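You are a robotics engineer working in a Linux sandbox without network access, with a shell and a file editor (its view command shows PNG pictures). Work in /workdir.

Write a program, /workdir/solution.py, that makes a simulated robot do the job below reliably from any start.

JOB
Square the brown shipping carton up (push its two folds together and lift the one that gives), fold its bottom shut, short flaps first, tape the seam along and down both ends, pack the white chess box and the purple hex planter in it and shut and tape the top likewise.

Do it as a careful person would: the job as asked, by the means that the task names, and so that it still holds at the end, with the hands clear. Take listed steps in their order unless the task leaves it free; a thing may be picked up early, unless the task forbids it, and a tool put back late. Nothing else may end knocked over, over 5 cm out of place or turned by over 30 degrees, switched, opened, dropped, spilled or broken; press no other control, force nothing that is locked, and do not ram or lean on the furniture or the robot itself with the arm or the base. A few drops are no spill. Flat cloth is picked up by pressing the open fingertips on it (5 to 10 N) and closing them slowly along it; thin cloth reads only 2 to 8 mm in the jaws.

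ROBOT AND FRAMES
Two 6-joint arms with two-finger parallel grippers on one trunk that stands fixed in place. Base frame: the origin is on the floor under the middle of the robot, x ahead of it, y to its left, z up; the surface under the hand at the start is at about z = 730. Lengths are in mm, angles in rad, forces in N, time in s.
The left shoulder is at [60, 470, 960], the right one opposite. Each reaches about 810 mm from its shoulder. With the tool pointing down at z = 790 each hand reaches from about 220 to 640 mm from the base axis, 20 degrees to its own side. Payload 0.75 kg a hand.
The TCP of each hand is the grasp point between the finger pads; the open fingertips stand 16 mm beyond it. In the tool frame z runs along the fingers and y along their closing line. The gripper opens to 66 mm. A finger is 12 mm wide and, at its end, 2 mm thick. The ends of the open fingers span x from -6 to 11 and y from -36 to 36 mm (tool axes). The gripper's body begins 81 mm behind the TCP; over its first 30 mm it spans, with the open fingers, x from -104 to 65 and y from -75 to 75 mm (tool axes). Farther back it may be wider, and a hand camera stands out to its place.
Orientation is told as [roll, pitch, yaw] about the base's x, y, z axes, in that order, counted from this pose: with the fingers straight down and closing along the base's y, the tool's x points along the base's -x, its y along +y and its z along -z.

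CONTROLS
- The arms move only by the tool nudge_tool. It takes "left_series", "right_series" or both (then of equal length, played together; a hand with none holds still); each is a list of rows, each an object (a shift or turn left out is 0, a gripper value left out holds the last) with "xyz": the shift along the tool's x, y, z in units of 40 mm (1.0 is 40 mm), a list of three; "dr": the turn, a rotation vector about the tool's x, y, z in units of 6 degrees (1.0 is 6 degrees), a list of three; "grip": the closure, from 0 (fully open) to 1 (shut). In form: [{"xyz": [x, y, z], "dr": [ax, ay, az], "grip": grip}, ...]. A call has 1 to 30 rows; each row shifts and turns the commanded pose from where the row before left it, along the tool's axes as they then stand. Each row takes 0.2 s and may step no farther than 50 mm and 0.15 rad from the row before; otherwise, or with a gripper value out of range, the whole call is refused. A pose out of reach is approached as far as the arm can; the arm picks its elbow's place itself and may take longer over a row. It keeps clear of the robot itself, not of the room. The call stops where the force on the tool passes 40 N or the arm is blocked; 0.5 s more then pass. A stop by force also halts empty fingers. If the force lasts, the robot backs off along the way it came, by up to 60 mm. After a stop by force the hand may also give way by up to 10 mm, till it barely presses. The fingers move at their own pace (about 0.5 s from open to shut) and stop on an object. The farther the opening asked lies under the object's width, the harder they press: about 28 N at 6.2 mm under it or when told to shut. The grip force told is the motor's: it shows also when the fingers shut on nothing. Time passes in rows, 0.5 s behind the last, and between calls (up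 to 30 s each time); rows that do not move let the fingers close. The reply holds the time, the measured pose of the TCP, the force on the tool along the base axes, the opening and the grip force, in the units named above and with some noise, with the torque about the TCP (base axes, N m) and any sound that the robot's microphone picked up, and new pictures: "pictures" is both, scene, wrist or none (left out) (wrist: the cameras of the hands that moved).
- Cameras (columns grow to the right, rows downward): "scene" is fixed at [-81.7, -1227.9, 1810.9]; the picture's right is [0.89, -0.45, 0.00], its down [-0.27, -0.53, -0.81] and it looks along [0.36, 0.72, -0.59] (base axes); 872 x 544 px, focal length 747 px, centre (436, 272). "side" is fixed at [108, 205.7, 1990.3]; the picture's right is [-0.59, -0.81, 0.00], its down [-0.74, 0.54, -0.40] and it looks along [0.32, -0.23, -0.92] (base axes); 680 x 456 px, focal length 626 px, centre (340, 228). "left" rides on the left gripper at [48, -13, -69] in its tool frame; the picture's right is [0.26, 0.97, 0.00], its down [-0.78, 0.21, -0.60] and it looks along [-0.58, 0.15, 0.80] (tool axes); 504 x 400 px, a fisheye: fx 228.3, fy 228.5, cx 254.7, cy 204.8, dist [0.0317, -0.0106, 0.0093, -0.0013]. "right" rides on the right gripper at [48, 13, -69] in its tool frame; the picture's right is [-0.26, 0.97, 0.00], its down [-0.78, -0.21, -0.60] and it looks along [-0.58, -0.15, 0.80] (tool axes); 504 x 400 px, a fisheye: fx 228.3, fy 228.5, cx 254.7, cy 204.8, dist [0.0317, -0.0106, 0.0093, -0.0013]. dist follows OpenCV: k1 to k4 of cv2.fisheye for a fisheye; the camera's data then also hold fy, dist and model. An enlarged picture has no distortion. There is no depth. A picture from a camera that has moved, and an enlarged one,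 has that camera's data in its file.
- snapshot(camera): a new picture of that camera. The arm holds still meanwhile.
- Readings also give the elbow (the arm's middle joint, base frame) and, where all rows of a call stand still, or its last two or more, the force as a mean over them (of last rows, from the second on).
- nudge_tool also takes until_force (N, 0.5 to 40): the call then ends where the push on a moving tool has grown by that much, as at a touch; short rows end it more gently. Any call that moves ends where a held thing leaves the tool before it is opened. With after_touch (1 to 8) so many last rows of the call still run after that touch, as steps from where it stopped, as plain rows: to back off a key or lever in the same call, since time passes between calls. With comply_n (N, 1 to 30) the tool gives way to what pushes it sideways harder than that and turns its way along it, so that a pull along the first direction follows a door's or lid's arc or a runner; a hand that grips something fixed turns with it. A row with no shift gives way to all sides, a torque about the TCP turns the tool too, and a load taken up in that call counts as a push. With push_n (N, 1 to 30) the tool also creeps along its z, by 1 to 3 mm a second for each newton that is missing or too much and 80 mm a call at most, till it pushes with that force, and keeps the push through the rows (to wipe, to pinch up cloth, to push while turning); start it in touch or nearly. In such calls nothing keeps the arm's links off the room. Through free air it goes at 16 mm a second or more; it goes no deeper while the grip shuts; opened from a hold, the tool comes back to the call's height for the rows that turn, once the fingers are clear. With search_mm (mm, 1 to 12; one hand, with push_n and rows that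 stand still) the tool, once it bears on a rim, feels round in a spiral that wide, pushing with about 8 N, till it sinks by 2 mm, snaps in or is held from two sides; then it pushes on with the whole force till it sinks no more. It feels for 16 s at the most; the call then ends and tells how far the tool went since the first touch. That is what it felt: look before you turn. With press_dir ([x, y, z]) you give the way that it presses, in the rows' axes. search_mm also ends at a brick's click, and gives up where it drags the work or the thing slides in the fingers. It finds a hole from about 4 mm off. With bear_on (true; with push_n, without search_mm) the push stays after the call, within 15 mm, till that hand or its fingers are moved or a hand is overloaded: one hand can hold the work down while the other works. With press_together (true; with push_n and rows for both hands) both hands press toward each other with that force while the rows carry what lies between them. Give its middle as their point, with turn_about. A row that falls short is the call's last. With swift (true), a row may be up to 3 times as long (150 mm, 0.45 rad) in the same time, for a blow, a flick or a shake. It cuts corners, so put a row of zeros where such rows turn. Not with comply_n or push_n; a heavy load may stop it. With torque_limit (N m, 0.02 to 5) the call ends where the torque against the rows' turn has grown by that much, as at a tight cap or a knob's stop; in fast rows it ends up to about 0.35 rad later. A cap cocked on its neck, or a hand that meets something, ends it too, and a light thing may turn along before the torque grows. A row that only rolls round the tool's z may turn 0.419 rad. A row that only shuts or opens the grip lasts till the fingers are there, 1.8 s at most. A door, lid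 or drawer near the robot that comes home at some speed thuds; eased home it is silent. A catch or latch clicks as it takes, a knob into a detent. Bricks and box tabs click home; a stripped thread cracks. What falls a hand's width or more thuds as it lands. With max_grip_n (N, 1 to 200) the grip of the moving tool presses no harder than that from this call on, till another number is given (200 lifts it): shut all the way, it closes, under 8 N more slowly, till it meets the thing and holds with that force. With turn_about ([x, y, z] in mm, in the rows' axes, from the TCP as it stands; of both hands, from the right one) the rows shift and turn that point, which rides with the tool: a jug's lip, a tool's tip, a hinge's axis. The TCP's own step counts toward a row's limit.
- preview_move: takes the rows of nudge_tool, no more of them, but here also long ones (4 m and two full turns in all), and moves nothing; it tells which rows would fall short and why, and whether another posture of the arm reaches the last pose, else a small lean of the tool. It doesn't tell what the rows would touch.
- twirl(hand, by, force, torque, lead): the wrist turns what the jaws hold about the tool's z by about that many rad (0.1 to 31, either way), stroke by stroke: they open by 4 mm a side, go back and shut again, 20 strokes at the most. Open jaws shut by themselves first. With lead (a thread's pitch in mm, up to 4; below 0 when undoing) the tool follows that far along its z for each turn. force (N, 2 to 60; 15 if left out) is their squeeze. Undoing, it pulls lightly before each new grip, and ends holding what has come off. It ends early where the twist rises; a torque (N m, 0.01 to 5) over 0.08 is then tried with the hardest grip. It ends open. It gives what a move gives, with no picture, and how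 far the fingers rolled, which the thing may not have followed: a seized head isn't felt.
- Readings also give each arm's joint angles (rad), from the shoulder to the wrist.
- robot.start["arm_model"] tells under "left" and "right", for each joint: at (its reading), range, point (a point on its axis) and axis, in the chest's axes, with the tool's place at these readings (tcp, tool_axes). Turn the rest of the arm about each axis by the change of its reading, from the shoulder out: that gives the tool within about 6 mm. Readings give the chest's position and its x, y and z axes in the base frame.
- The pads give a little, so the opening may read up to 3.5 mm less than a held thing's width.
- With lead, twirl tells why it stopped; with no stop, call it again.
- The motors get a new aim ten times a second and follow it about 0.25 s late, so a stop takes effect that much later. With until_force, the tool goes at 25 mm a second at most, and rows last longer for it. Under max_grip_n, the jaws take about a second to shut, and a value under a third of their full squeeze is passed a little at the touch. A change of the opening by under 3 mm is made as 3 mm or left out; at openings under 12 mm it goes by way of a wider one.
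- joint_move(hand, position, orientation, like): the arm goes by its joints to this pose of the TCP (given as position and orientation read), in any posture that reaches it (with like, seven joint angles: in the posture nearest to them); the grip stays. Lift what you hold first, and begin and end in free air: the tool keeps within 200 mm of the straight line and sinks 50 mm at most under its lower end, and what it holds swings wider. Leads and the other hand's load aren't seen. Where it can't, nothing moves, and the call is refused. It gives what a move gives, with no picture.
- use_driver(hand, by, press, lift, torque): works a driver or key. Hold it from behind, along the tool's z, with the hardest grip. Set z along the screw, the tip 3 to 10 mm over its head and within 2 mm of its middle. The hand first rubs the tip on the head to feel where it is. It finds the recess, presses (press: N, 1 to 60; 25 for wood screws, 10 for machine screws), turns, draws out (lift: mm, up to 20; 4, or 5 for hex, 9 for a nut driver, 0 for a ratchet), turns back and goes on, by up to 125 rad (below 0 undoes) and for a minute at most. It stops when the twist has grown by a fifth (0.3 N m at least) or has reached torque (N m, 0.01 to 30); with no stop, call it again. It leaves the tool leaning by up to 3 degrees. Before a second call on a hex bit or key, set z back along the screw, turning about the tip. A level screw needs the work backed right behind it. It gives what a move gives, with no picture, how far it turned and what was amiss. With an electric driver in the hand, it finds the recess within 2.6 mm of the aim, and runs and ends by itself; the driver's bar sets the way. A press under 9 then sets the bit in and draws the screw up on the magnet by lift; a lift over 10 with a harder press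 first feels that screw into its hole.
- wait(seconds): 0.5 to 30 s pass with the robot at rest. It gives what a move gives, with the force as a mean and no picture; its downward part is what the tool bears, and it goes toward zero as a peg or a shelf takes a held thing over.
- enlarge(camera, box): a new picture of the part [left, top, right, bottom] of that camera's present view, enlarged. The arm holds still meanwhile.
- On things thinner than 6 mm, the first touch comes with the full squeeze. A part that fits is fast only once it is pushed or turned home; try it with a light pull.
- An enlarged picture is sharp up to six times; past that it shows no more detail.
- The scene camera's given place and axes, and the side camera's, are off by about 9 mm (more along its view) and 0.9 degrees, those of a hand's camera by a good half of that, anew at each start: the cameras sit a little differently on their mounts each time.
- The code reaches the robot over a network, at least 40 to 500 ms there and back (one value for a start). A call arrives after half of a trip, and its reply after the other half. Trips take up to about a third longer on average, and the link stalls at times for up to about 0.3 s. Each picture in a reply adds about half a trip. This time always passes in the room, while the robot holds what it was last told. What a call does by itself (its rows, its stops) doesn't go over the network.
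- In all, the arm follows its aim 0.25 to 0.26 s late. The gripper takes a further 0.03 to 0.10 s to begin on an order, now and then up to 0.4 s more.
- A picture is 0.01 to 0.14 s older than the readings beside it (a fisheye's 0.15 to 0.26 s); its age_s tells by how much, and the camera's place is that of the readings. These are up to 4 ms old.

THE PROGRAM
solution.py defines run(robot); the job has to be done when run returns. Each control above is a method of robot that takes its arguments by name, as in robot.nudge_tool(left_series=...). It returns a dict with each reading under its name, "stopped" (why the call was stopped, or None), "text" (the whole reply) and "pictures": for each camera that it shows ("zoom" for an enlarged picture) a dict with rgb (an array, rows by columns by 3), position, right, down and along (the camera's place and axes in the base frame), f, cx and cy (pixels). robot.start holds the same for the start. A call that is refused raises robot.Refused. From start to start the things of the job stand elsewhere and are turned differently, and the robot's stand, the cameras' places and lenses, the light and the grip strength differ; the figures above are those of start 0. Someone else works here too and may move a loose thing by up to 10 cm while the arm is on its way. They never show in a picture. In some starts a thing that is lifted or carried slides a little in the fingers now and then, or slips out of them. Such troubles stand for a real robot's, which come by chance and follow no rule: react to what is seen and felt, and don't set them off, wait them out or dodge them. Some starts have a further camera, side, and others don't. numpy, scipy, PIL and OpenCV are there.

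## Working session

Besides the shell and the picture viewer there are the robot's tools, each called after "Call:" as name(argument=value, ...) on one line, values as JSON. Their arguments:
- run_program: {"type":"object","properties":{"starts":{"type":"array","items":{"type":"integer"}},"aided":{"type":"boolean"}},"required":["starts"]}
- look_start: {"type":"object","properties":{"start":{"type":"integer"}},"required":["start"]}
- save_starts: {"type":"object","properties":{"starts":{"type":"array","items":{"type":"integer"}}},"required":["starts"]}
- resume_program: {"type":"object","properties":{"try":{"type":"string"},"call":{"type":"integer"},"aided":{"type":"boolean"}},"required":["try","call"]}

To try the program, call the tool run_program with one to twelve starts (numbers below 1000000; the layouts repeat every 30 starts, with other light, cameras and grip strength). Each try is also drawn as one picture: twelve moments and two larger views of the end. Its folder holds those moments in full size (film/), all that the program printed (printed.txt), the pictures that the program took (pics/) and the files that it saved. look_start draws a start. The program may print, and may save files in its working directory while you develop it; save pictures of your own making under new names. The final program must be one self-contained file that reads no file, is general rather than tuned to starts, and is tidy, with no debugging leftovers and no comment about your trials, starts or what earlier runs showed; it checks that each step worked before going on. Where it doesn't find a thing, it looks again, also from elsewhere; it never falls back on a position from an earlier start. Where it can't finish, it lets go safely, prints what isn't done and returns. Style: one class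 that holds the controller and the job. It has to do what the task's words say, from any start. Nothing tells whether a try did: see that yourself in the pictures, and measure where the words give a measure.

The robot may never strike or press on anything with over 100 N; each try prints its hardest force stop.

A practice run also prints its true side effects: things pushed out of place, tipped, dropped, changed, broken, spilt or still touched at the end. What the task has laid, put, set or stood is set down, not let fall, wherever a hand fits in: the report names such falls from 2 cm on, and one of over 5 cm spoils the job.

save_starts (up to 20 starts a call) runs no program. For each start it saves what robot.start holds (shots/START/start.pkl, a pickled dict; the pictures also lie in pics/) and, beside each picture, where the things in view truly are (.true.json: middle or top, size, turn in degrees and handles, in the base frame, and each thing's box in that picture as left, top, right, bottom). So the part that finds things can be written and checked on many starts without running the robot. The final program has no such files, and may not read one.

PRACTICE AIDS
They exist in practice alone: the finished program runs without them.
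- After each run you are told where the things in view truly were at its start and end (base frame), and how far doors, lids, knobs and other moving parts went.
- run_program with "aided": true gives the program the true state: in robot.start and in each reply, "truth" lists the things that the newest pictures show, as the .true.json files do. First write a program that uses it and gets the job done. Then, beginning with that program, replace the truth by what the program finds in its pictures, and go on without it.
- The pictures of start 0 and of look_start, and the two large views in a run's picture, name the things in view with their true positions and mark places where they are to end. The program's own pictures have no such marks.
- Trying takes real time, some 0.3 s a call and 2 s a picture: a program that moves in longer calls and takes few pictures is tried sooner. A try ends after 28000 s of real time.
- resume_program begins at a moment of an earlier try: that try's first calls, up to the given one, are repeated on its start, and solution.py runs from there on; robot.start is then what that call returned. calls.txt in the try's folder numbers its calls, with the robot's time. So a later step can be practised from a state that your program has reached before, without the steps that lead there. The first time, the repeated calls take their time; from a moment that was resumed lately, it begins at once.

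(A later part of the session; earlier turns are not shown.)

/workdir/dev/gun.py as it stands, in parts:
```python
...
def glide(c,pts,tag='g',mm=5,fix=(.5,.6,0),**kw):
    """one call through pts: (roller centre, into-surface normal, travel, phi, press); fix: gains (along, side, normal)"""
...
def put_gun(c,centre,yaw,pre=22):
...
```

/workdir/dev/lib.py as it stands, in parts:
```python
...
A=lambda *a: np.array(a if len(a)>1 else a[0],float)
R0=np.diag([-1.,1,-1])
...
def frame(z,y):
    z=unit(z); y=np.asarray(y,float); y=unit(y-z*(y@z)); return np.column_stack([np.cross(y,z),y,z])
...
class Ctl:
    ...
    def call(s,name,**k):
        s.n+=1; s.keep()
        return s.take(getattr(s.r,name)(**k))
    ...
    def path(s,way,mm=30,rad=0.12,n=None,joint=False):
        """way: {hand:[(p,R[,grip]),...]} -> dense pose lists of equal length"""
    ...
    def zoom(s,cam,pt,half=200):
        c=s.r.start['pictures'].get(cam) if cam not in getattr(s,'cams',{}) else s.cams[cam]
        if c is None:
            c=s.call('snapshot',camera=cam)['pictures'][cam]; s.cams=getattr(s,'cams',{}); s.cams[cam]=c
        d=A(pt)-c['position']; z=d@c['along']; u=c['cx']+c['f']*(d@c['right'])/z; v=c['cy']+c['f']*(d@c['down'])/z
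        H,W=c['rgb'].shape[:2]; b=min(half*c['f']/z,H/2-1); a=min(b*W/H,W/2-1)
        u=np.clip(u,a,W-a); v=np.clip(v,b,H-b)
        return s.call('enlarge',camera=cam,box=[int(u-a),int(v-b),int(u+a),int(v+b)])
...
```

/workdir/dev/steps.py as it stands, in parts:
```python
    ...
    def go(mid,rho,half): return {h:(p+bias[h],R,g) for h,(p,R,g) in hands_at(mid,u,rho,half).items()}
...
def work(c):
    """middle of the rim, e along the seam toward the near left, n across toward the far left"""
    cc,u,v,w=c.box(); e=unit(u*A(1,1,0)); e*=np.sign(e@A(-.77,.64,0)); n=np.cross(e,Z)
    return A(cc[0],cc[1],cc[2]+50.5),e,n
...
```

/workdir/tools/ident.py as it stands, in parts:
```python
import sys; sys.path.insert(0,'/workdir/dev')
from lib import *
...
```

```bash
cd /workdir; tools/lg | cut -c1-150; tools/mont.py L left right -c 2 -w 450 -r 295 999
```

```text
/workdir/runs/054_start2
state restored 0.1
[238 404.7] side w89 B[95 93 91 90] T[1 0 1 2] c(364,-95,851) u(-75,66,0) v(0,0,-100) |l p(364,-33,929) e(5,-1,19) F(3,-3,22) |r p(554,-276,1064) e(1,
    heard: snap t=411.1
[239 411.1] over gap-7.8 along-6 side-24 phi-38 ax(-2,3) w21.7 w89 B[95 93 91 90] c(364,-95) |r p(220,16,1131) e(2,-8,3) F(1,-15,-10)
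[240 415.5] edge gap-7.0 along-10 side-18 phi-50 ax(-2,2) w21.7 w89 B[95 93 91 90] c(364,-95) |r p(168,66,1088) e(5,-6,4) F(3,-21,-9)
[241 418.1] edge gap-5.0 along3 side-2 phi36 ax(-3,-2) w21.7 w89 B[95 93 91 90] c(364,-95) |r p(167,89,1053) e(6,-5,4) F(4,-23,-7)
[242 419.5] press12 gap-0.5 along14 side-3 phi37 ax(-3,-2) w22.0 w89 B[95 93 91 90] c(364,-95) |r p(168,87,1038) e(-4,1,-8) F(-5,27,-3)
[243 421.0] press20 gap0.1 along12 side-3 phi38 ax(-2,-2) w22.3 w89 B[95 93 91 90] c(364,-95) |r p(171,84,1045) e(-9,2,-9) F(-5,26,-3)
[244 422.4] press28 gap0.1 along11 side-3 phi41 ax(-2,-2) w22.6 w89 B[95 93 91 90] c(364,-95) |r p(175,80,1051) e(-11,3,-8) F(-6,25,-3)
    heard: rip t=423.6
[245 423.6] press36 gap0.6 along10 side-3 phi42 ax(-2,-2) w23.2 w89 B[95 93 91 90] c(364,-95) |r p(178,77,1056) e(-15,5,-9) F(-6,26,-3)
    heard: rip t=424.8
[246 424.8] press44 gap0.1 along6 side-1 phi43 ax(-2,-1) w23.2 w89 B[95 93 91 90] c(364,-95) |r p(179,75,1061) e(-21,6,-9) F(-7,26,-2)
[247 426.0] h20 gap-0.6 along0 side-2 phi43 ax(-2,-1) w23.2 w89 B[95 93 91 90] c(364,-95) |r p(179,75,1058) e(-21,6,-5) F(-8,22,-2)
[248 427.5] h30 gap1.0 along-3 side2 phi44 ax(-2,-0) w23.2 w89 B[95 93 91 90] c(364,-95) |r p(180,75,1052) e(-21,5,-1) F(-7,18,-1)
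    heard: rip t=428.9
[249 428.9] h40 gap-0.3 along-2 side-1 phi44 ax(-3,-0) w23.2 w89 B[95 93 91 90] c(364,-95) |r p(181,74,1042) e(-20,5,0) F(-6,18,-2)
[250 430.3] h50 gap0.2 along-4 side-2 phi44 ax(-3,-0) w23.6 w89 B[95 93 91 90] c(364,-95) |r p(181,74,1034) e(-20,4,4) F(-7,14,-1)
[251 431.7] h60 gap1.0 along-7 side1 phi45 ax(-3,-0) w23.6 w89 B[95 93 91 90] c(364,-95) |r p(183,74,1029) e(-19,3,11) F(-6,5,0) a3
[252 433.3] h70 gap-1.3 along-6 side-0 phi44 ax(-3,-0) w23.6 w89 B[95 93 91 90] c(364,-95) |r p(183,74,1017) e(-19,4,12) F(-5,6,1) a3
[253 435.9] off gap16.2 along-3 side4 phi53 ax(-6,-1) w23.2 w89 B[95 93 91 90] c(364,-95) |r p(188,84,1038) e(9,-7,5) F(2,-20,-7)Traceback (most recent call last):
  File "/workdir/tools/mont.py", line 23, in <module>
    h=max(i.height for i in ims); rows=(len(ims)+cols-1)//cols
ValueError: max() iterable argument is empty
```

View /workdir/view/a.png

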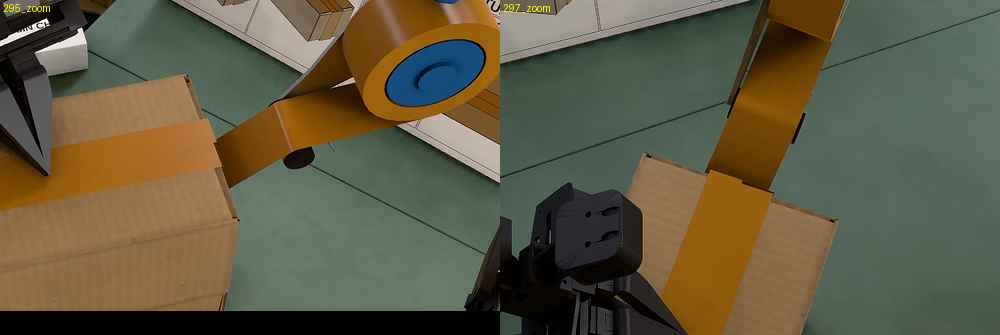

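```bash
cd /workdir; cat > solution.py <<'E'
import sys; sys.path.insert(0,'/workdir/dev')
from steps import *
from gun import *
def run(robot):
    c=Ctl(robot); c.call('snapshot',camera='side')
    o,e,n=work(c); top=o+Z*(4+12.5); w=o+e*121.5; c.gb=np.zeros(3)
    glide(c,[(w+Z*30+e*10,-e,-Z,62,0)],'off',mm=10,fix=(0,0,0))
    glide(c,[(top+e*30+Z*55,-Z,e,-15,0),(top-e*100+Z*80,-Z,e,-10,0)],'off',mm=25,fix=(0,0,0))
    p,R=c.cmd['left']; c.go(left=(p+Z*130+n*30+e*40,None)); z=-e*np.sin(.4)-Z*np.cos(.4)
    c.go(left=(o+e*200+Z*120,frame(z,n) if frame(z,n)[:,0]@e>0 else frame(z,-n),0),joint=True); c.go(left=(o+e*185+Z*10,None),pictures='wrist')
    put_gun(c,(618,-498,759),-11)
    c.go(right=(A(480,-400,1020),R0),joint=True)
    R=max((frame(-Z,s*n) for s in (1,-1)),key=lambda R:-R[:,0]@e)
    c.go(right=(o-e*180+Z*100,R,0),joint=True); c.go(right=(o-e*175+Z*0,R,0),pictures='wrist')
E
```

```text
(no output)
```

Call:
resume_program(try="054_start2", call=253, aided=true)

```text
start 2: the program ran to its end; ended at 487 s after 17 calls; force stops 0; side effects: none; picture: runs/055_start2/film.png
truly, at the start (base frame, mm): brown shipping carton middle [385.0, -88.0, 732.0], turned -100.0 degrees; white chess box middle [536.0, 98.0, 749.0], turned -46.0 degrees; brown shipping carton inside top [341.0, -80.0, 803.0], turned -100.0 degrees; purple hex planter middle [477.0, 228.0, 751.0], turned -63.0 degrees; brown shipping carton back wall middle [361.0, -225.0, 741.0], turned to 178.0 degrees (shut 90.0, open 0.0); brown shipping carton back bottom flap middle [276.0, -211.0, 741.0], turned to 0.0 degrees (shut 90.0, open 0.0); brown shipping carton back top flap middle [447.0, -240.0, 741.0], turned to 0.0 degrees (shut 90.0, open 0.0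); brown shipping carton right bottom flap middle [274.0, -246.0, 734.0], turned to -0.0 degrees (shut 90.0, open 0.0); brown shipping carton left wall middle [391.0, -53.0, 738.0], turned to 2.0 degrees (shut 90.0, open 0.0); brown shipping carton front bottom flap middle [300.0, -73.0, 732.0], turned to 0.0 degrees (shut 90.0, open 0.0); brown shipping carton front top flap middle [470.0, -102.0, 732.0], turned to 0.0 degrees (shut 90.0, open 0.0); brown shipping carton left bottom flap middle [310.0, -39.0, 738.0], turned to 0.0 degrees (shut 90.0, open 0.0); brown shipping carton left top flap middle [472.0, -67.0, 738.0], turned to 0.0 degrees (shut 90.0, open 0.0); carton leaflet middle [779.0, -173.0, 863.0], turned -94.0 degrees
truly, at the end (base frame, mm): brown shipping carton middle [412.0, -42.0, 851.0], turned 139.0 degrees; white chess box middle [541.0, 104.0, 749.0], turned -41.0 degrees; brown shipping carton inside top [365.0, -96.0, 896.0], turned 139.0 degrees; purple hex planter middle [477.0, 228.0, 751.0], turned -63.0 degrees; brown shipping carton right wall middle [283.0, -25.0, 851.0], turned to 88.7 degrees (shut 90.0, open 0.0); brown shipping carton left wall middle [444.0, -166.0, 851.0], turned to 88.7 degrees (shut 90.0, open 0.0); brown shipping carton left bottom flap middle [418.0, -142.0, 895.0], turned to 95.4 degrees (shut 90.0, open 0.0); brown shipping carton right bottom flap middle [310.0, -49.0, 896.0], turned to 93.2 degrees (shut 90.0, open 0.0); brown shipping carton right top flap middle [284.0, -24.0, 769.0], turned to 0.0 degrees (shut 90.0, open 0.0); brown shipping carton left top flap middle [443.0, -166.0, 769.0], turned to 1.1 degrees (shut 90.0, open 0.0); brown shipping carton front bottom flap middle [389.0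, -69.0, 902.0], turned to 90.6 degrees (shut 90.0, open 0.0); brown shipping carton back bottom flap middle [339.0, -121.0, 902.0], turned to 90.4 degrees (shut 90.0, open 0.0); brown shipping carton back wall middle [315.0, -148.0, 851.0], turned to 91.3 degrees (shut 90.0, open 0.0); brown shipping carton front top flap middle [412.0, -43.0, 765.0], turned to 1.1 degrees (shut 90.0, open 0.0); brown shipping carton back top flap middle [316.0, -147.0, 765.0], turned to 1.7 degrees (shut 90.0, open 0.0); carton leaflet middle [779.0, -173.0, 863.0], turned -94.0 degrees
truly, parts that move: brown shipping carton back wall turns from 90 (shut) to 0 (open) degrees: 178 at the start, 91.3 to 178 on the way, 91.3 at the end; brown shipping carton back bottom flap turns from 90 (shut) to 0 (open) degrees: 0 at the start, 0 to 90.5 on the way, 90.4 at the end; brown shipping carton back top flap turns from 90 (shut) to 0 (open) degrees: 0 at the start, 0 to 8.6 on the way, 1.7 at the end; brown shipping carton right bottom flap turns from 90 (shut) to 0 (open) degrees: -0 at the start, -0 to 93.3 on the way, 93.2 at the end; brown shipping carton left wall turns from 90 (shut) to 0 (open) degrees: 2 at the start, 2 to 88.7 on the way, 88.7 at the end; brown shipping carton front bottom flap turns from 90 (shut) to 0 (open) degrees: 0 at the start, 0 to 90.6 on the way, 90.6 at the end; brown shipping carton front top flap turns from 90 (shut) to 0 (open) degrees: 0 at the start, 0 to 1.1 on the way, 1.1 at the end; brown shipping carton left bottom flap turns from 90 (shut) to 0 (open) degrees: 0 at the start, 0 to 95.4 on the way, 95.4 at the end
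```

```bash
cd /workdir; tools/lg | cut -c1-150; tools/mont.py L left right -c 2 -w 450 -r 295 999
```

```text
/workdir/runs/055_start2
state restored 0.1
[255 440.1] off gap18.3 along18 side-21 phi70 ax(-6,-2) w23.2 w89 B[95 93 91 90] c(364,-95) |r p(224,30,1125) e(2,-2,-3) F(0,19,1)
    heard: snap t=443.9
[256 443.9] off gap5.4 along11 side-11 phi-3 ax(1,2) w22.6 w89 B[95 93 91 90] c(364,-95) |r p(445,-175,1207) e(1,-11,3) F(-10,-7,-14)
[261 460.1] high rol(683,-619,1026) dr(11,4,11) rot(7,-2,1) lean64 w22.0 |r p(512,-522,1098) e(-2,-6,-5) F(-4,1,-4) a3
[262 464.1] low rol(728,-597,807) dr(6,-7,8) rot(7,-2,-2) lean63 w22.0 |r p(560,-504,891) e(-1,-5,0) F(1,0,1)
[263 467.3] down rol(751,-593,756) dr(25,-8,61) rot(9,-19,0) lean76 w22.0 |r p(566,-507,799) e(-1,0,0) F(-10,0,2)
[264 469.3] down rol(753,-599,756) dr(25,-16,104) rot(9,-32,-2) lean85 w21.7 |r p(568,-506,755) e(1,1,3) F(-10,0,4)
[629.0, -514.0, 759.0] -16.0
/workdir/runs/055_start2 4 (900, 714)
```

View /workdir/view/a.png

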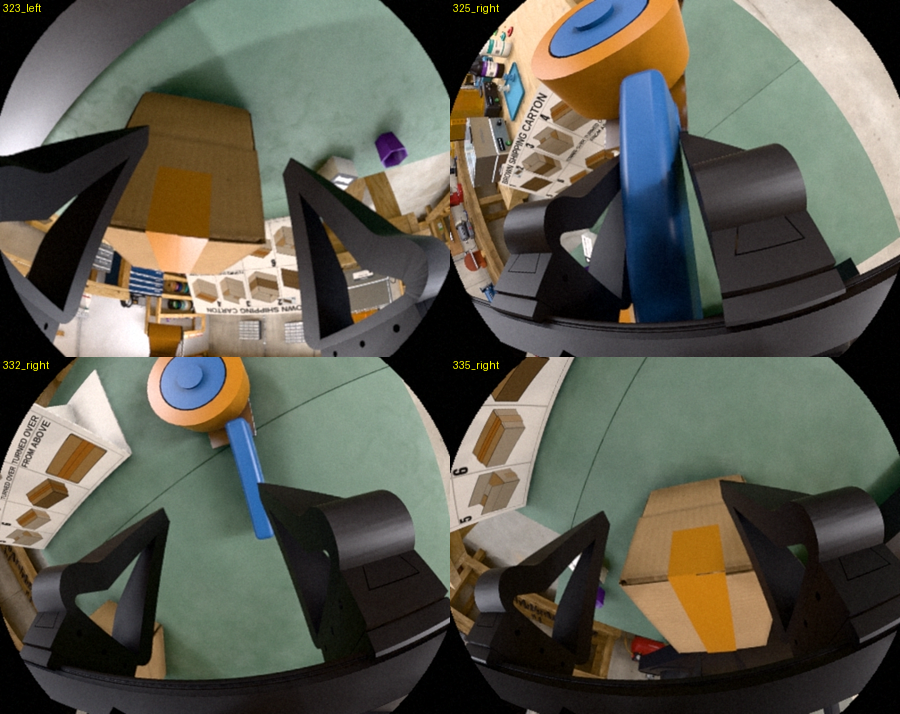

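```bash
cd /workdir; ls; wc -l dev/*.py; cat solution.py
```

```text
dev
pics
runs
shots
solution.py
start0
tools
view
   21 dev/cam.py
   21 dev/clear.py
   17 dev/fake.py
   75 dev/gun.py
  213 dev/lib.py
  131 dev/steps.py
  478 total
import sys; sys.path.insert(0,'/workdir/dev')
from steps import *
from gun import *
def run(robot):
    c=Ctl(robot); c.call('snapshot',camera='side')
    o,e,n=work(c); top=o+Z*(4+12.5); w=o+e*121.5; c.gb=np.zeros(3)
    glide(c,[(w+Z*30+e*10,-e,-Z,62,0)],'off',mm=10,fix=(0,0,0))
    glide(c,[(top+e*30+Z*55,-Z,e,-15,0),(top-e*100+Z*80,-Z,e,-10,0)],'off',mm=25,fix=(0,0,0))
    p,R=c.cmd['left']; c.go(left=(p+Z*130+n*30+e*40,None)); z=-e*np.sin(.4)-Z*np.cos(.4)
    c.go(left=(o+e*200+Z*120,frame(z,n) if frame(z,n)[:,0]@e>0 else frame(z,-n),0),joint=True); c.go(left=(o+e*185+Z*10,None),pictures='wrist')
    put_gun(c,(618,-498,759),-11)
    c.go(right=(A(480,-400,1020),R0),joint=True)
    R=max((frame(-Z,s*n) for s in (1,-1)),key=lambda R:-R[:,0]@e)
    c.go(right=(o-e*180+Z*100,R,0),joint=True); c.go(right=(o-e*175+Z*0,R,0),pictures='wrist')
```

```bash
cd /workdir; cat dev/lib.py
```

```text
import numpy as np, json, time, pickle, os
from scipy.spatial.transform import Rotation as Rot
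np.set_printoptions(precision=2, suppress=True, linewidth=200)
A=lambda *a: np.array(a if len(a)>1 else a[0],float)
R0=np.diag([-1.,1,-1])
D=np.pi/180
def unit(v): v=np.asarray(v,float); return v/np.linalg.norm(v)
def rot(axis,ang): return Rot.from_rotvec(unit(axis)*ang).as_matrix()
def Rz(a): return rot([0,0,1],a)
def Ry(a): return rot([0,1,0],a)
def Rx(a): return rot([1,0,0],a)
def from_rpy(o): return Rot.from_euler('xyz',o).as_matrix()@R0
def to_rpy(R): return Rot.from_matrix(R@R0).as_euler('xyz')
def rv(R): return Rot.from_matrix(R).as_rotvec()
def frame(z,y):
    z=unit(z); y=np.asarray(y,float); y=unit(y-z*(y@z)); return np.column_stack([np.cross(y,z),y,z])
SH={'left':A(60,470,960),'right':A(60,-470,960)}
LO=A(-3.054,-1.815,0.035,-3.054,-1.832,-3.054); HI=A(3.054,1.2217,3.106,3.054,2.199,3.054)
L1,L2,L3,OFF=305.94,300.,200.,0.1974
def fk(h,q):
    s=1 if h=='right' else -1
    R=Rz(s*q[0]); el=SH[h]+R@Ry(q[1]+OFF)@A(0,0,L1)
    R=R@Ry(q[1]+q[2]); w=el+R@A(0,0,L2)
    R=R@Rz(s*q[3])@Ry(q[4])@Rz(s*q[5])
    return w+R[:,2]*L3,R,el,w
def ik(h,p,R,near=None):
    s=1 if h=='right' else -1
    w=p-R[:,2]*L3-SH[h]; az=np.arctan2(w[1],w[0]); r=np.hypot(w[0],w[1]); d=np.linalg.norm(w)
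    c=(d*d-L1*L1-L2*L2)/(2*L1*L2)
    if abs(c)>1: return None
    e=np.arccos(c); a=np.arctan2(r,w[2])-np.arctan2(L2*np.sin(e),L1+L2*np.cos(e))
    q2=a-OFF; q3=e+OFF
    M=(Rz(az)@Ry(q2+q3)).T@R
    b=np.arccos(np.clip(M[2,2],-1,1)); al=np.arctan2(M[1,2],M[0,2]); ga=np.arctan2(M[2,1],-M[2,0])
    wrap=lambda x:(x+np.pi)%(2*np.pi)-np.pi
    sols=[A(s*az,q2,q3,s*al,b,s*ga),A(s*az,q2,q3,s*wrap(al+np.pi),-b,s*wrap(ga+np.pi))]
    if near is None: return sols[0]
    return min(sols,key=lambda q:np.abs(q-near).sum())
def margin(q): return -9 if q is None else min((q-LO).min(),(HI-q).min())
def short(n): return n.replace('brown shipping carton ','').replace(' flap','')
Z=A(0,0,1); X=A(1,0,0); Y=A(0,1,0)
def I(v): return '('+','.join(str(int(round(x))) for x in v)+')'
def log(*a):
    with open('log.txt','a') as f: print(*a,file=f)
def tip(p,R,g=None): return (p-R[:,2]*16,R,g)
def true_box(t):
    th=2.
    for k in ('left wall','right wall'):
        if k in t: th=t[k]['now']
    if 'back wall' in t: th=180-t['back wall']['now']
    a=th*D; d=A(np.cos(a),0,np.sin(a)); n=A(-np.sin(a),0,np.cos(a))
    W={'front':(A(105,0,0),-Z,50.5),'left':(70*d,n,46.6),'right':(210*X+70*d,-n,46.6),'back':(140*d+105*X,Z,50.5)}
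    P=[];Q=[]
    for k,(cc,o,hh) in W.items():
        nm='brown shipping carton' if k=='front' else k+' wall'
        if nm in t: P.append(cc+1.9*o); Q.append(t[nm]['centre'])
        for e,sg in (('bottom',-1),('top',1)):
            f=t.get(k+' '+e)
            if f:
                ph=f['now']*D; pv=cc+1.9*o+sg*hh*Y
                P.append(pv); Q.append(f['pivot']); P.append(pv+35.3*(sg*np.cos(ph)*Y-np.sin(ph)*o)); Q.append(f['centre'])
    if len(P)<3: return A(0,0,0),X,Y,Z,th
    P=A(P);Q=A(Q); R=Rot.align_vectors(Q-Q.mean(0),P-P.mean(0))[0].as_matrix()
    return Q.mean(0)+R@(105*X+70*d-P.mean(0)),R[:,0],R[:,1],R[:,2],th
def geo(c):
    cc,u,v,w=c.box(); th=c.theta(); C=cc+105*u-70*(np.cos(th*D)*u+np.sin(th*D)*w); C[2]=730
    v=unit(v*A(1,1,0)); return C,np.cross(v,Z),v,th
class Ctl:
    def __init__(s,robot):
        s.r=robot; s.last=dict(robot.start); s.truth={}; s.take(robot.start); s.n=0
        s.cmd={h:s.pose(h) for h in SH}; s.t0=time.time(); s.states=[]
        if s.last['clock']>0:
            import glob
            L=[x for f in sorted(glob.glob('/workdir/runs/*/states.pkl'))[-14:] for x in pickle.load(open(f,'rb'))]
            d=lambda x:abs(x[0]-s.last['clock'])+.2*sum(np.linalg.norm(x[1][h]-s.pose(h)[0]) for h in SH)
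            pass
            if L and d(min(L,key=d))<4: x=min(L[::-1],key=d); s.__dict__.update(x[2]); log('state restored',round(d(x),1))
    def keep(s):
        import copy
        s.states.append((s.last['clock'],{h:s.pose(h)[0] for h in SH},copy.deepcopy({k:v for k,v in s.__dict__.items() if k in ('cmd','hold','gb','bias','home','mem')})))
        pickle.dump(s.states,open('states.pkl','wb'))
    def take(s,r):
        for k,v in r.items():
            if k!='pictures': s.last[k]=v
        for t in r.get('truth',[]) or []: s.truth[short(t['name'])]=t
        if r.get('truth'): s.fresh={short(t['name']):t for t in r['truth']}
        for l in r.get('text','').split('\n'):
            if l.startswith('heard'): log('   ',l,f"t={r['clock']:.1f}")
        s.pics=r.get('pictures',{}) or {}
        return r
    def pose(s,h): return A(s.last[h+'_position']),from_rpy(s.last[h+'_orientation'])
    def q(s,h): return np.delete(A(s.last[h+'_joint angles']),2)
    def force(s,h): return A(s.last[h+'_force'])
    def call(s,name,**k):
        s.n+=1; s.keep()
        return s.take(getattr(s.r,name)(**k))
    def st(s,tag='',hands=('left','right')):
        out=f"[{s.n} t={s.last['clock']:.1f}] {tag}"
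        for h in hands:
            p,R=s.pose(h); pc,Rc=s.cmd[h]
            out+=f" |{h[0]} p{I(p)} e{I(p-pc)} F{I(s.force(h))}"
            a=np.linalg.norm(rv(R@Rc.T))/D
            if a>3: out+=f' a{a:.0f}'
        log(out, (s.last.get('stopped') or '')[:90])
    def angles(s):
        g=lambda k:f"{s.truth[k]['now']:.0f}" if k in s.fresh else '?'
        return f'w{s.theta():.0f}'+' B['+' '.join(g(k+' bottom') for k in ('left','right','front','back'))+'] T['+' '.join(g(k+' top') for k in ('left','right','front','back'))+']'
    def box(s):
        """true centre and axes (u: left->right, v: bottom->top, w: front->back)"""
        return true_box(s.fresh)[:4]
    def theta(s): return true_box(s.fresh)[4]
    def bs(s,tag):
        c,u,v,w=s.box(); s.st(f"{tag} {s.angles()} c{I(c)} u{I(u*100)} v{I(v*100)}")
    def path(s,way,mm=30,rad=0.12,n=None,joint=False):
        """way: {hand:[(p,R[,grip]),...]} -> dense pose lists of equal length"""
        out={h:[] for h in way}; cur={h:s.cmd[h] for h in way}
        for i in range(max(len(w) for w in way.values())):
            tg={h:(w[i] if i<len(w) and w[i] is not None else cur[h]) for h,w in way.items()}
            tg={h:((cur[h][0] if t[0] is None else A(t[0])),(cur[h][1] if t[1] is None else t[1]))+tuple(t[2:]) for h,t in tg.items()}
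            if joint:
                Q={h:(ik(h,*cur[h]),ik(h,*t[:2])) for h,t in tg.items()}
                for h,(a,b) in Q.items():
                    if margin(b)<0.01: raise RuntimeError(f'{h} cannot reach {I(tg[h][0])} z{I(tg[h][1][:,2]*100)} q={b}')
                k=1
                while True:
                    PP={h:[fk(h,a+(b-a)*j/k)[:2] for j in range(k+1)] for h,(a,b) in Q.items()}
                    if all(np.linalg.norm(x[0]-y[0])<=mm and np.linalg.norm(rv(x[1].T@y[1]))<=rad for L in PP.values() for x,y in zip(L,L[1:])) and all(np.abs(b-a).max()/k<.25 for a,b in Q.values()): break
                    k+=1
                for h,t in tg.items(): out[h]+=[x+tuple(t[2:]) for x in PP[h][1:]]; cur[h]=t[:2]
                continue
            k=n or max(1,*[int(np.ceil(max(np.linalg.norm(t[0]-cur[h][0])/mm,np.linalg.norm(rv(cur[h][1].T@t[1]))/rad)-1e-6)) for h,t in tg.items()])
            for h,t in tg.items():
                p0,Ra=cur[h][:2]; w=rv(Ra.T@t[1])
                for j in range(1,k+1):
                    out[h].append((p0+(t[0]-p0)*j/k,Ra@Rot.from_rotvec(w*j/k).as_matrix())+tuple(t[2:]))
                cur[h]=t[:2]
        return out
    def rows(s,start,poses):
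        p,R=start; rows=[]
        for t in poses:
            row={'xyz':(R.T@(t[0]-p)/40).tolist(),'dr':(rv(R.T@t[1])/(6*D)).tolist()}
            if len(t)>2 and t[2] is not None: row['grip']=float(t[2])
            rows.append(row); p,R=t[:2]
        return rows
    def go(s,left=None,right=None,mm=30,rad=0.12,n=None,joint=False,**kw):
        way={h:(w if isinstance(w,list) else [w]) for h,w in (('left',left),('right',right)) if w is not None}
        P=s.path(way,mm,rad,n,joint); N=len(next(iter(P.values())))
        for h in P:
            q=s.q(h)
            for t in P[h]:
                q0,q=q,ik(h,t[0],t[1])
                if margin(q)<0.01 or np.abs(q-q0).max()>1.0: raise RuntimeError(f'{h} cannot reach {I(t[0])} z{I(t[1][:,2]*100)} q={q} from {q0}')
        for i in range(0,N,30):
            a={h+'_series':s.rows(s.cmd[h],P[h][i:i+30]) for h in P}
            k=dict(kw)
            if i+30<N: k.pop('pictures',None)
            r=s.call('nudge_tool',**a,**k)
            for h in P: s.cmd[h]=P[h][i:i+30][-1][:2]
            if 'out of reach' in r['text'] or 'fell short' in r['text']:
                log('SHORT',[l for l in r['text'].split('\n') if 'reach' in l or 'short' in l]); r['stopped']=r['stopped'] or 'short'
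            if r['stopped']:
                for h in P: s.cmd[h]=s.pose(h)
                break
        s.keep()
        return r
    def zoom(s,cam,pt,half=200):
        c=s.r.start['pictures'].get(cam) if cam not in getattr(s,'cams',{}) else s.cams[cam]
        if c is None:
            c=s.call('snapshot',camera=cam)['pictures'][cam]; s.cams=getattr(s,'cams',{}); s.cams[cam]=c
        d=A(pt)-c['position']; z=d@c['along']; u=c['cx']+c['f']*(d@c['right'])/z; v=c['cy']+c['f']*(d@c['down'])/z
        H,W=c['rgb'].shape[:2]; b=min(half*c['f']/z,H/2-1); a=min(b*W/H,W/2-1)
        u=np.clip(u,a,W-a); v=np.clip(v,b,H-b)
        return s.call('enlarge',camera=cam,box=[int(u-a),int(v-b),int(u+a),int(v+b)])
def lowz(p,R,w=0):
    """height of the fingertips' lowest corner"""
    return min((p+R@A(x,y,16))[2] for x in (-6,11) for y in (-w/2-2,w/2+2))
def touch(c,hands,z0=730):
    """lower the hands till each rests lightly on the surface; gives the read height of its lowest corner there"""
    out={}; lag={}
    for h in hands: lag[h]=(c.pose(h)[0]-c.cmd[h][0])[2]
    for k in range(12):
        todo=[h for h in hands if h not in out]
        if not todo: break
        before={h:c.pose(h)[0][2] for h in todo}
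        c.go(**{h:(c.cmd[h][0]-Z*4,None) for h in todo})
        for h in todo:
            if before[h]-c.pose(h)[0][2]<1.8 and (c.pose(h)[0]-c.cmd[h][0])[2]>2:
                out[h]=lowz(*c.pose(h),c.last[h+'_width'])-z0
    return out
def settle(c,tg,tol=1.2,tries=4,axes=(1,1,1)):
    """tg {hand: TCP position}: shift the commands till the readings are there"""
    for k in range(tries):
        e={h:(p-c.pose(h)[0])*A(axes) for h,p in tg.items()}
        e={h:v for h,v in e.items() if np.linalg.norm(v)>tol}
        if not e: break
        c.go(**{h:(c.cmd[h][0]+v,None) for h,v in e.items()})
def limit(h,p,b,lim):
    r=unit((p-SH[h])*A(1,1,0)); M=np.array([r,np.cross(Z,r),Z]); lim=A(lim)
    return M.T@np.clip(M@b,-lim,lim)
def follow(c,way,tag='',lim=(18,55,28),tol=3,again=1,mm=12,show=True,**kw):
    """way: list of {hand: (p,R,grip)}; the commands lead by what the readings lag"""
    c.bias=getattr(c,'bias',{})
    for i,w in enumerate(way):
        for k in range(again+1):
            r=c.go(**{h:(t[0]+c.bias.get(h,0),)+tuple(t[1:]) for h,t in w.items()},mm=mm,**kw)
            err=0
            for h,t in w.items():
                e=t[0]-c.pose(h)[0]; err=max(err,np.linalg.norm(e))
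                c.bias[h]=limit(h,t[0],c.bias.get(h,0)+.9*e,lim)
            if err<tol or r['stopped']: break
        if show: c.bs(f"{tag}{i} err{err:.0f} "+' '.join(f"w{c.last[h+'_width']:.0f}/{c.last[h+'_grip_force']:.0f}" for h in w))
        if r['stopped']: return False
    return True
```

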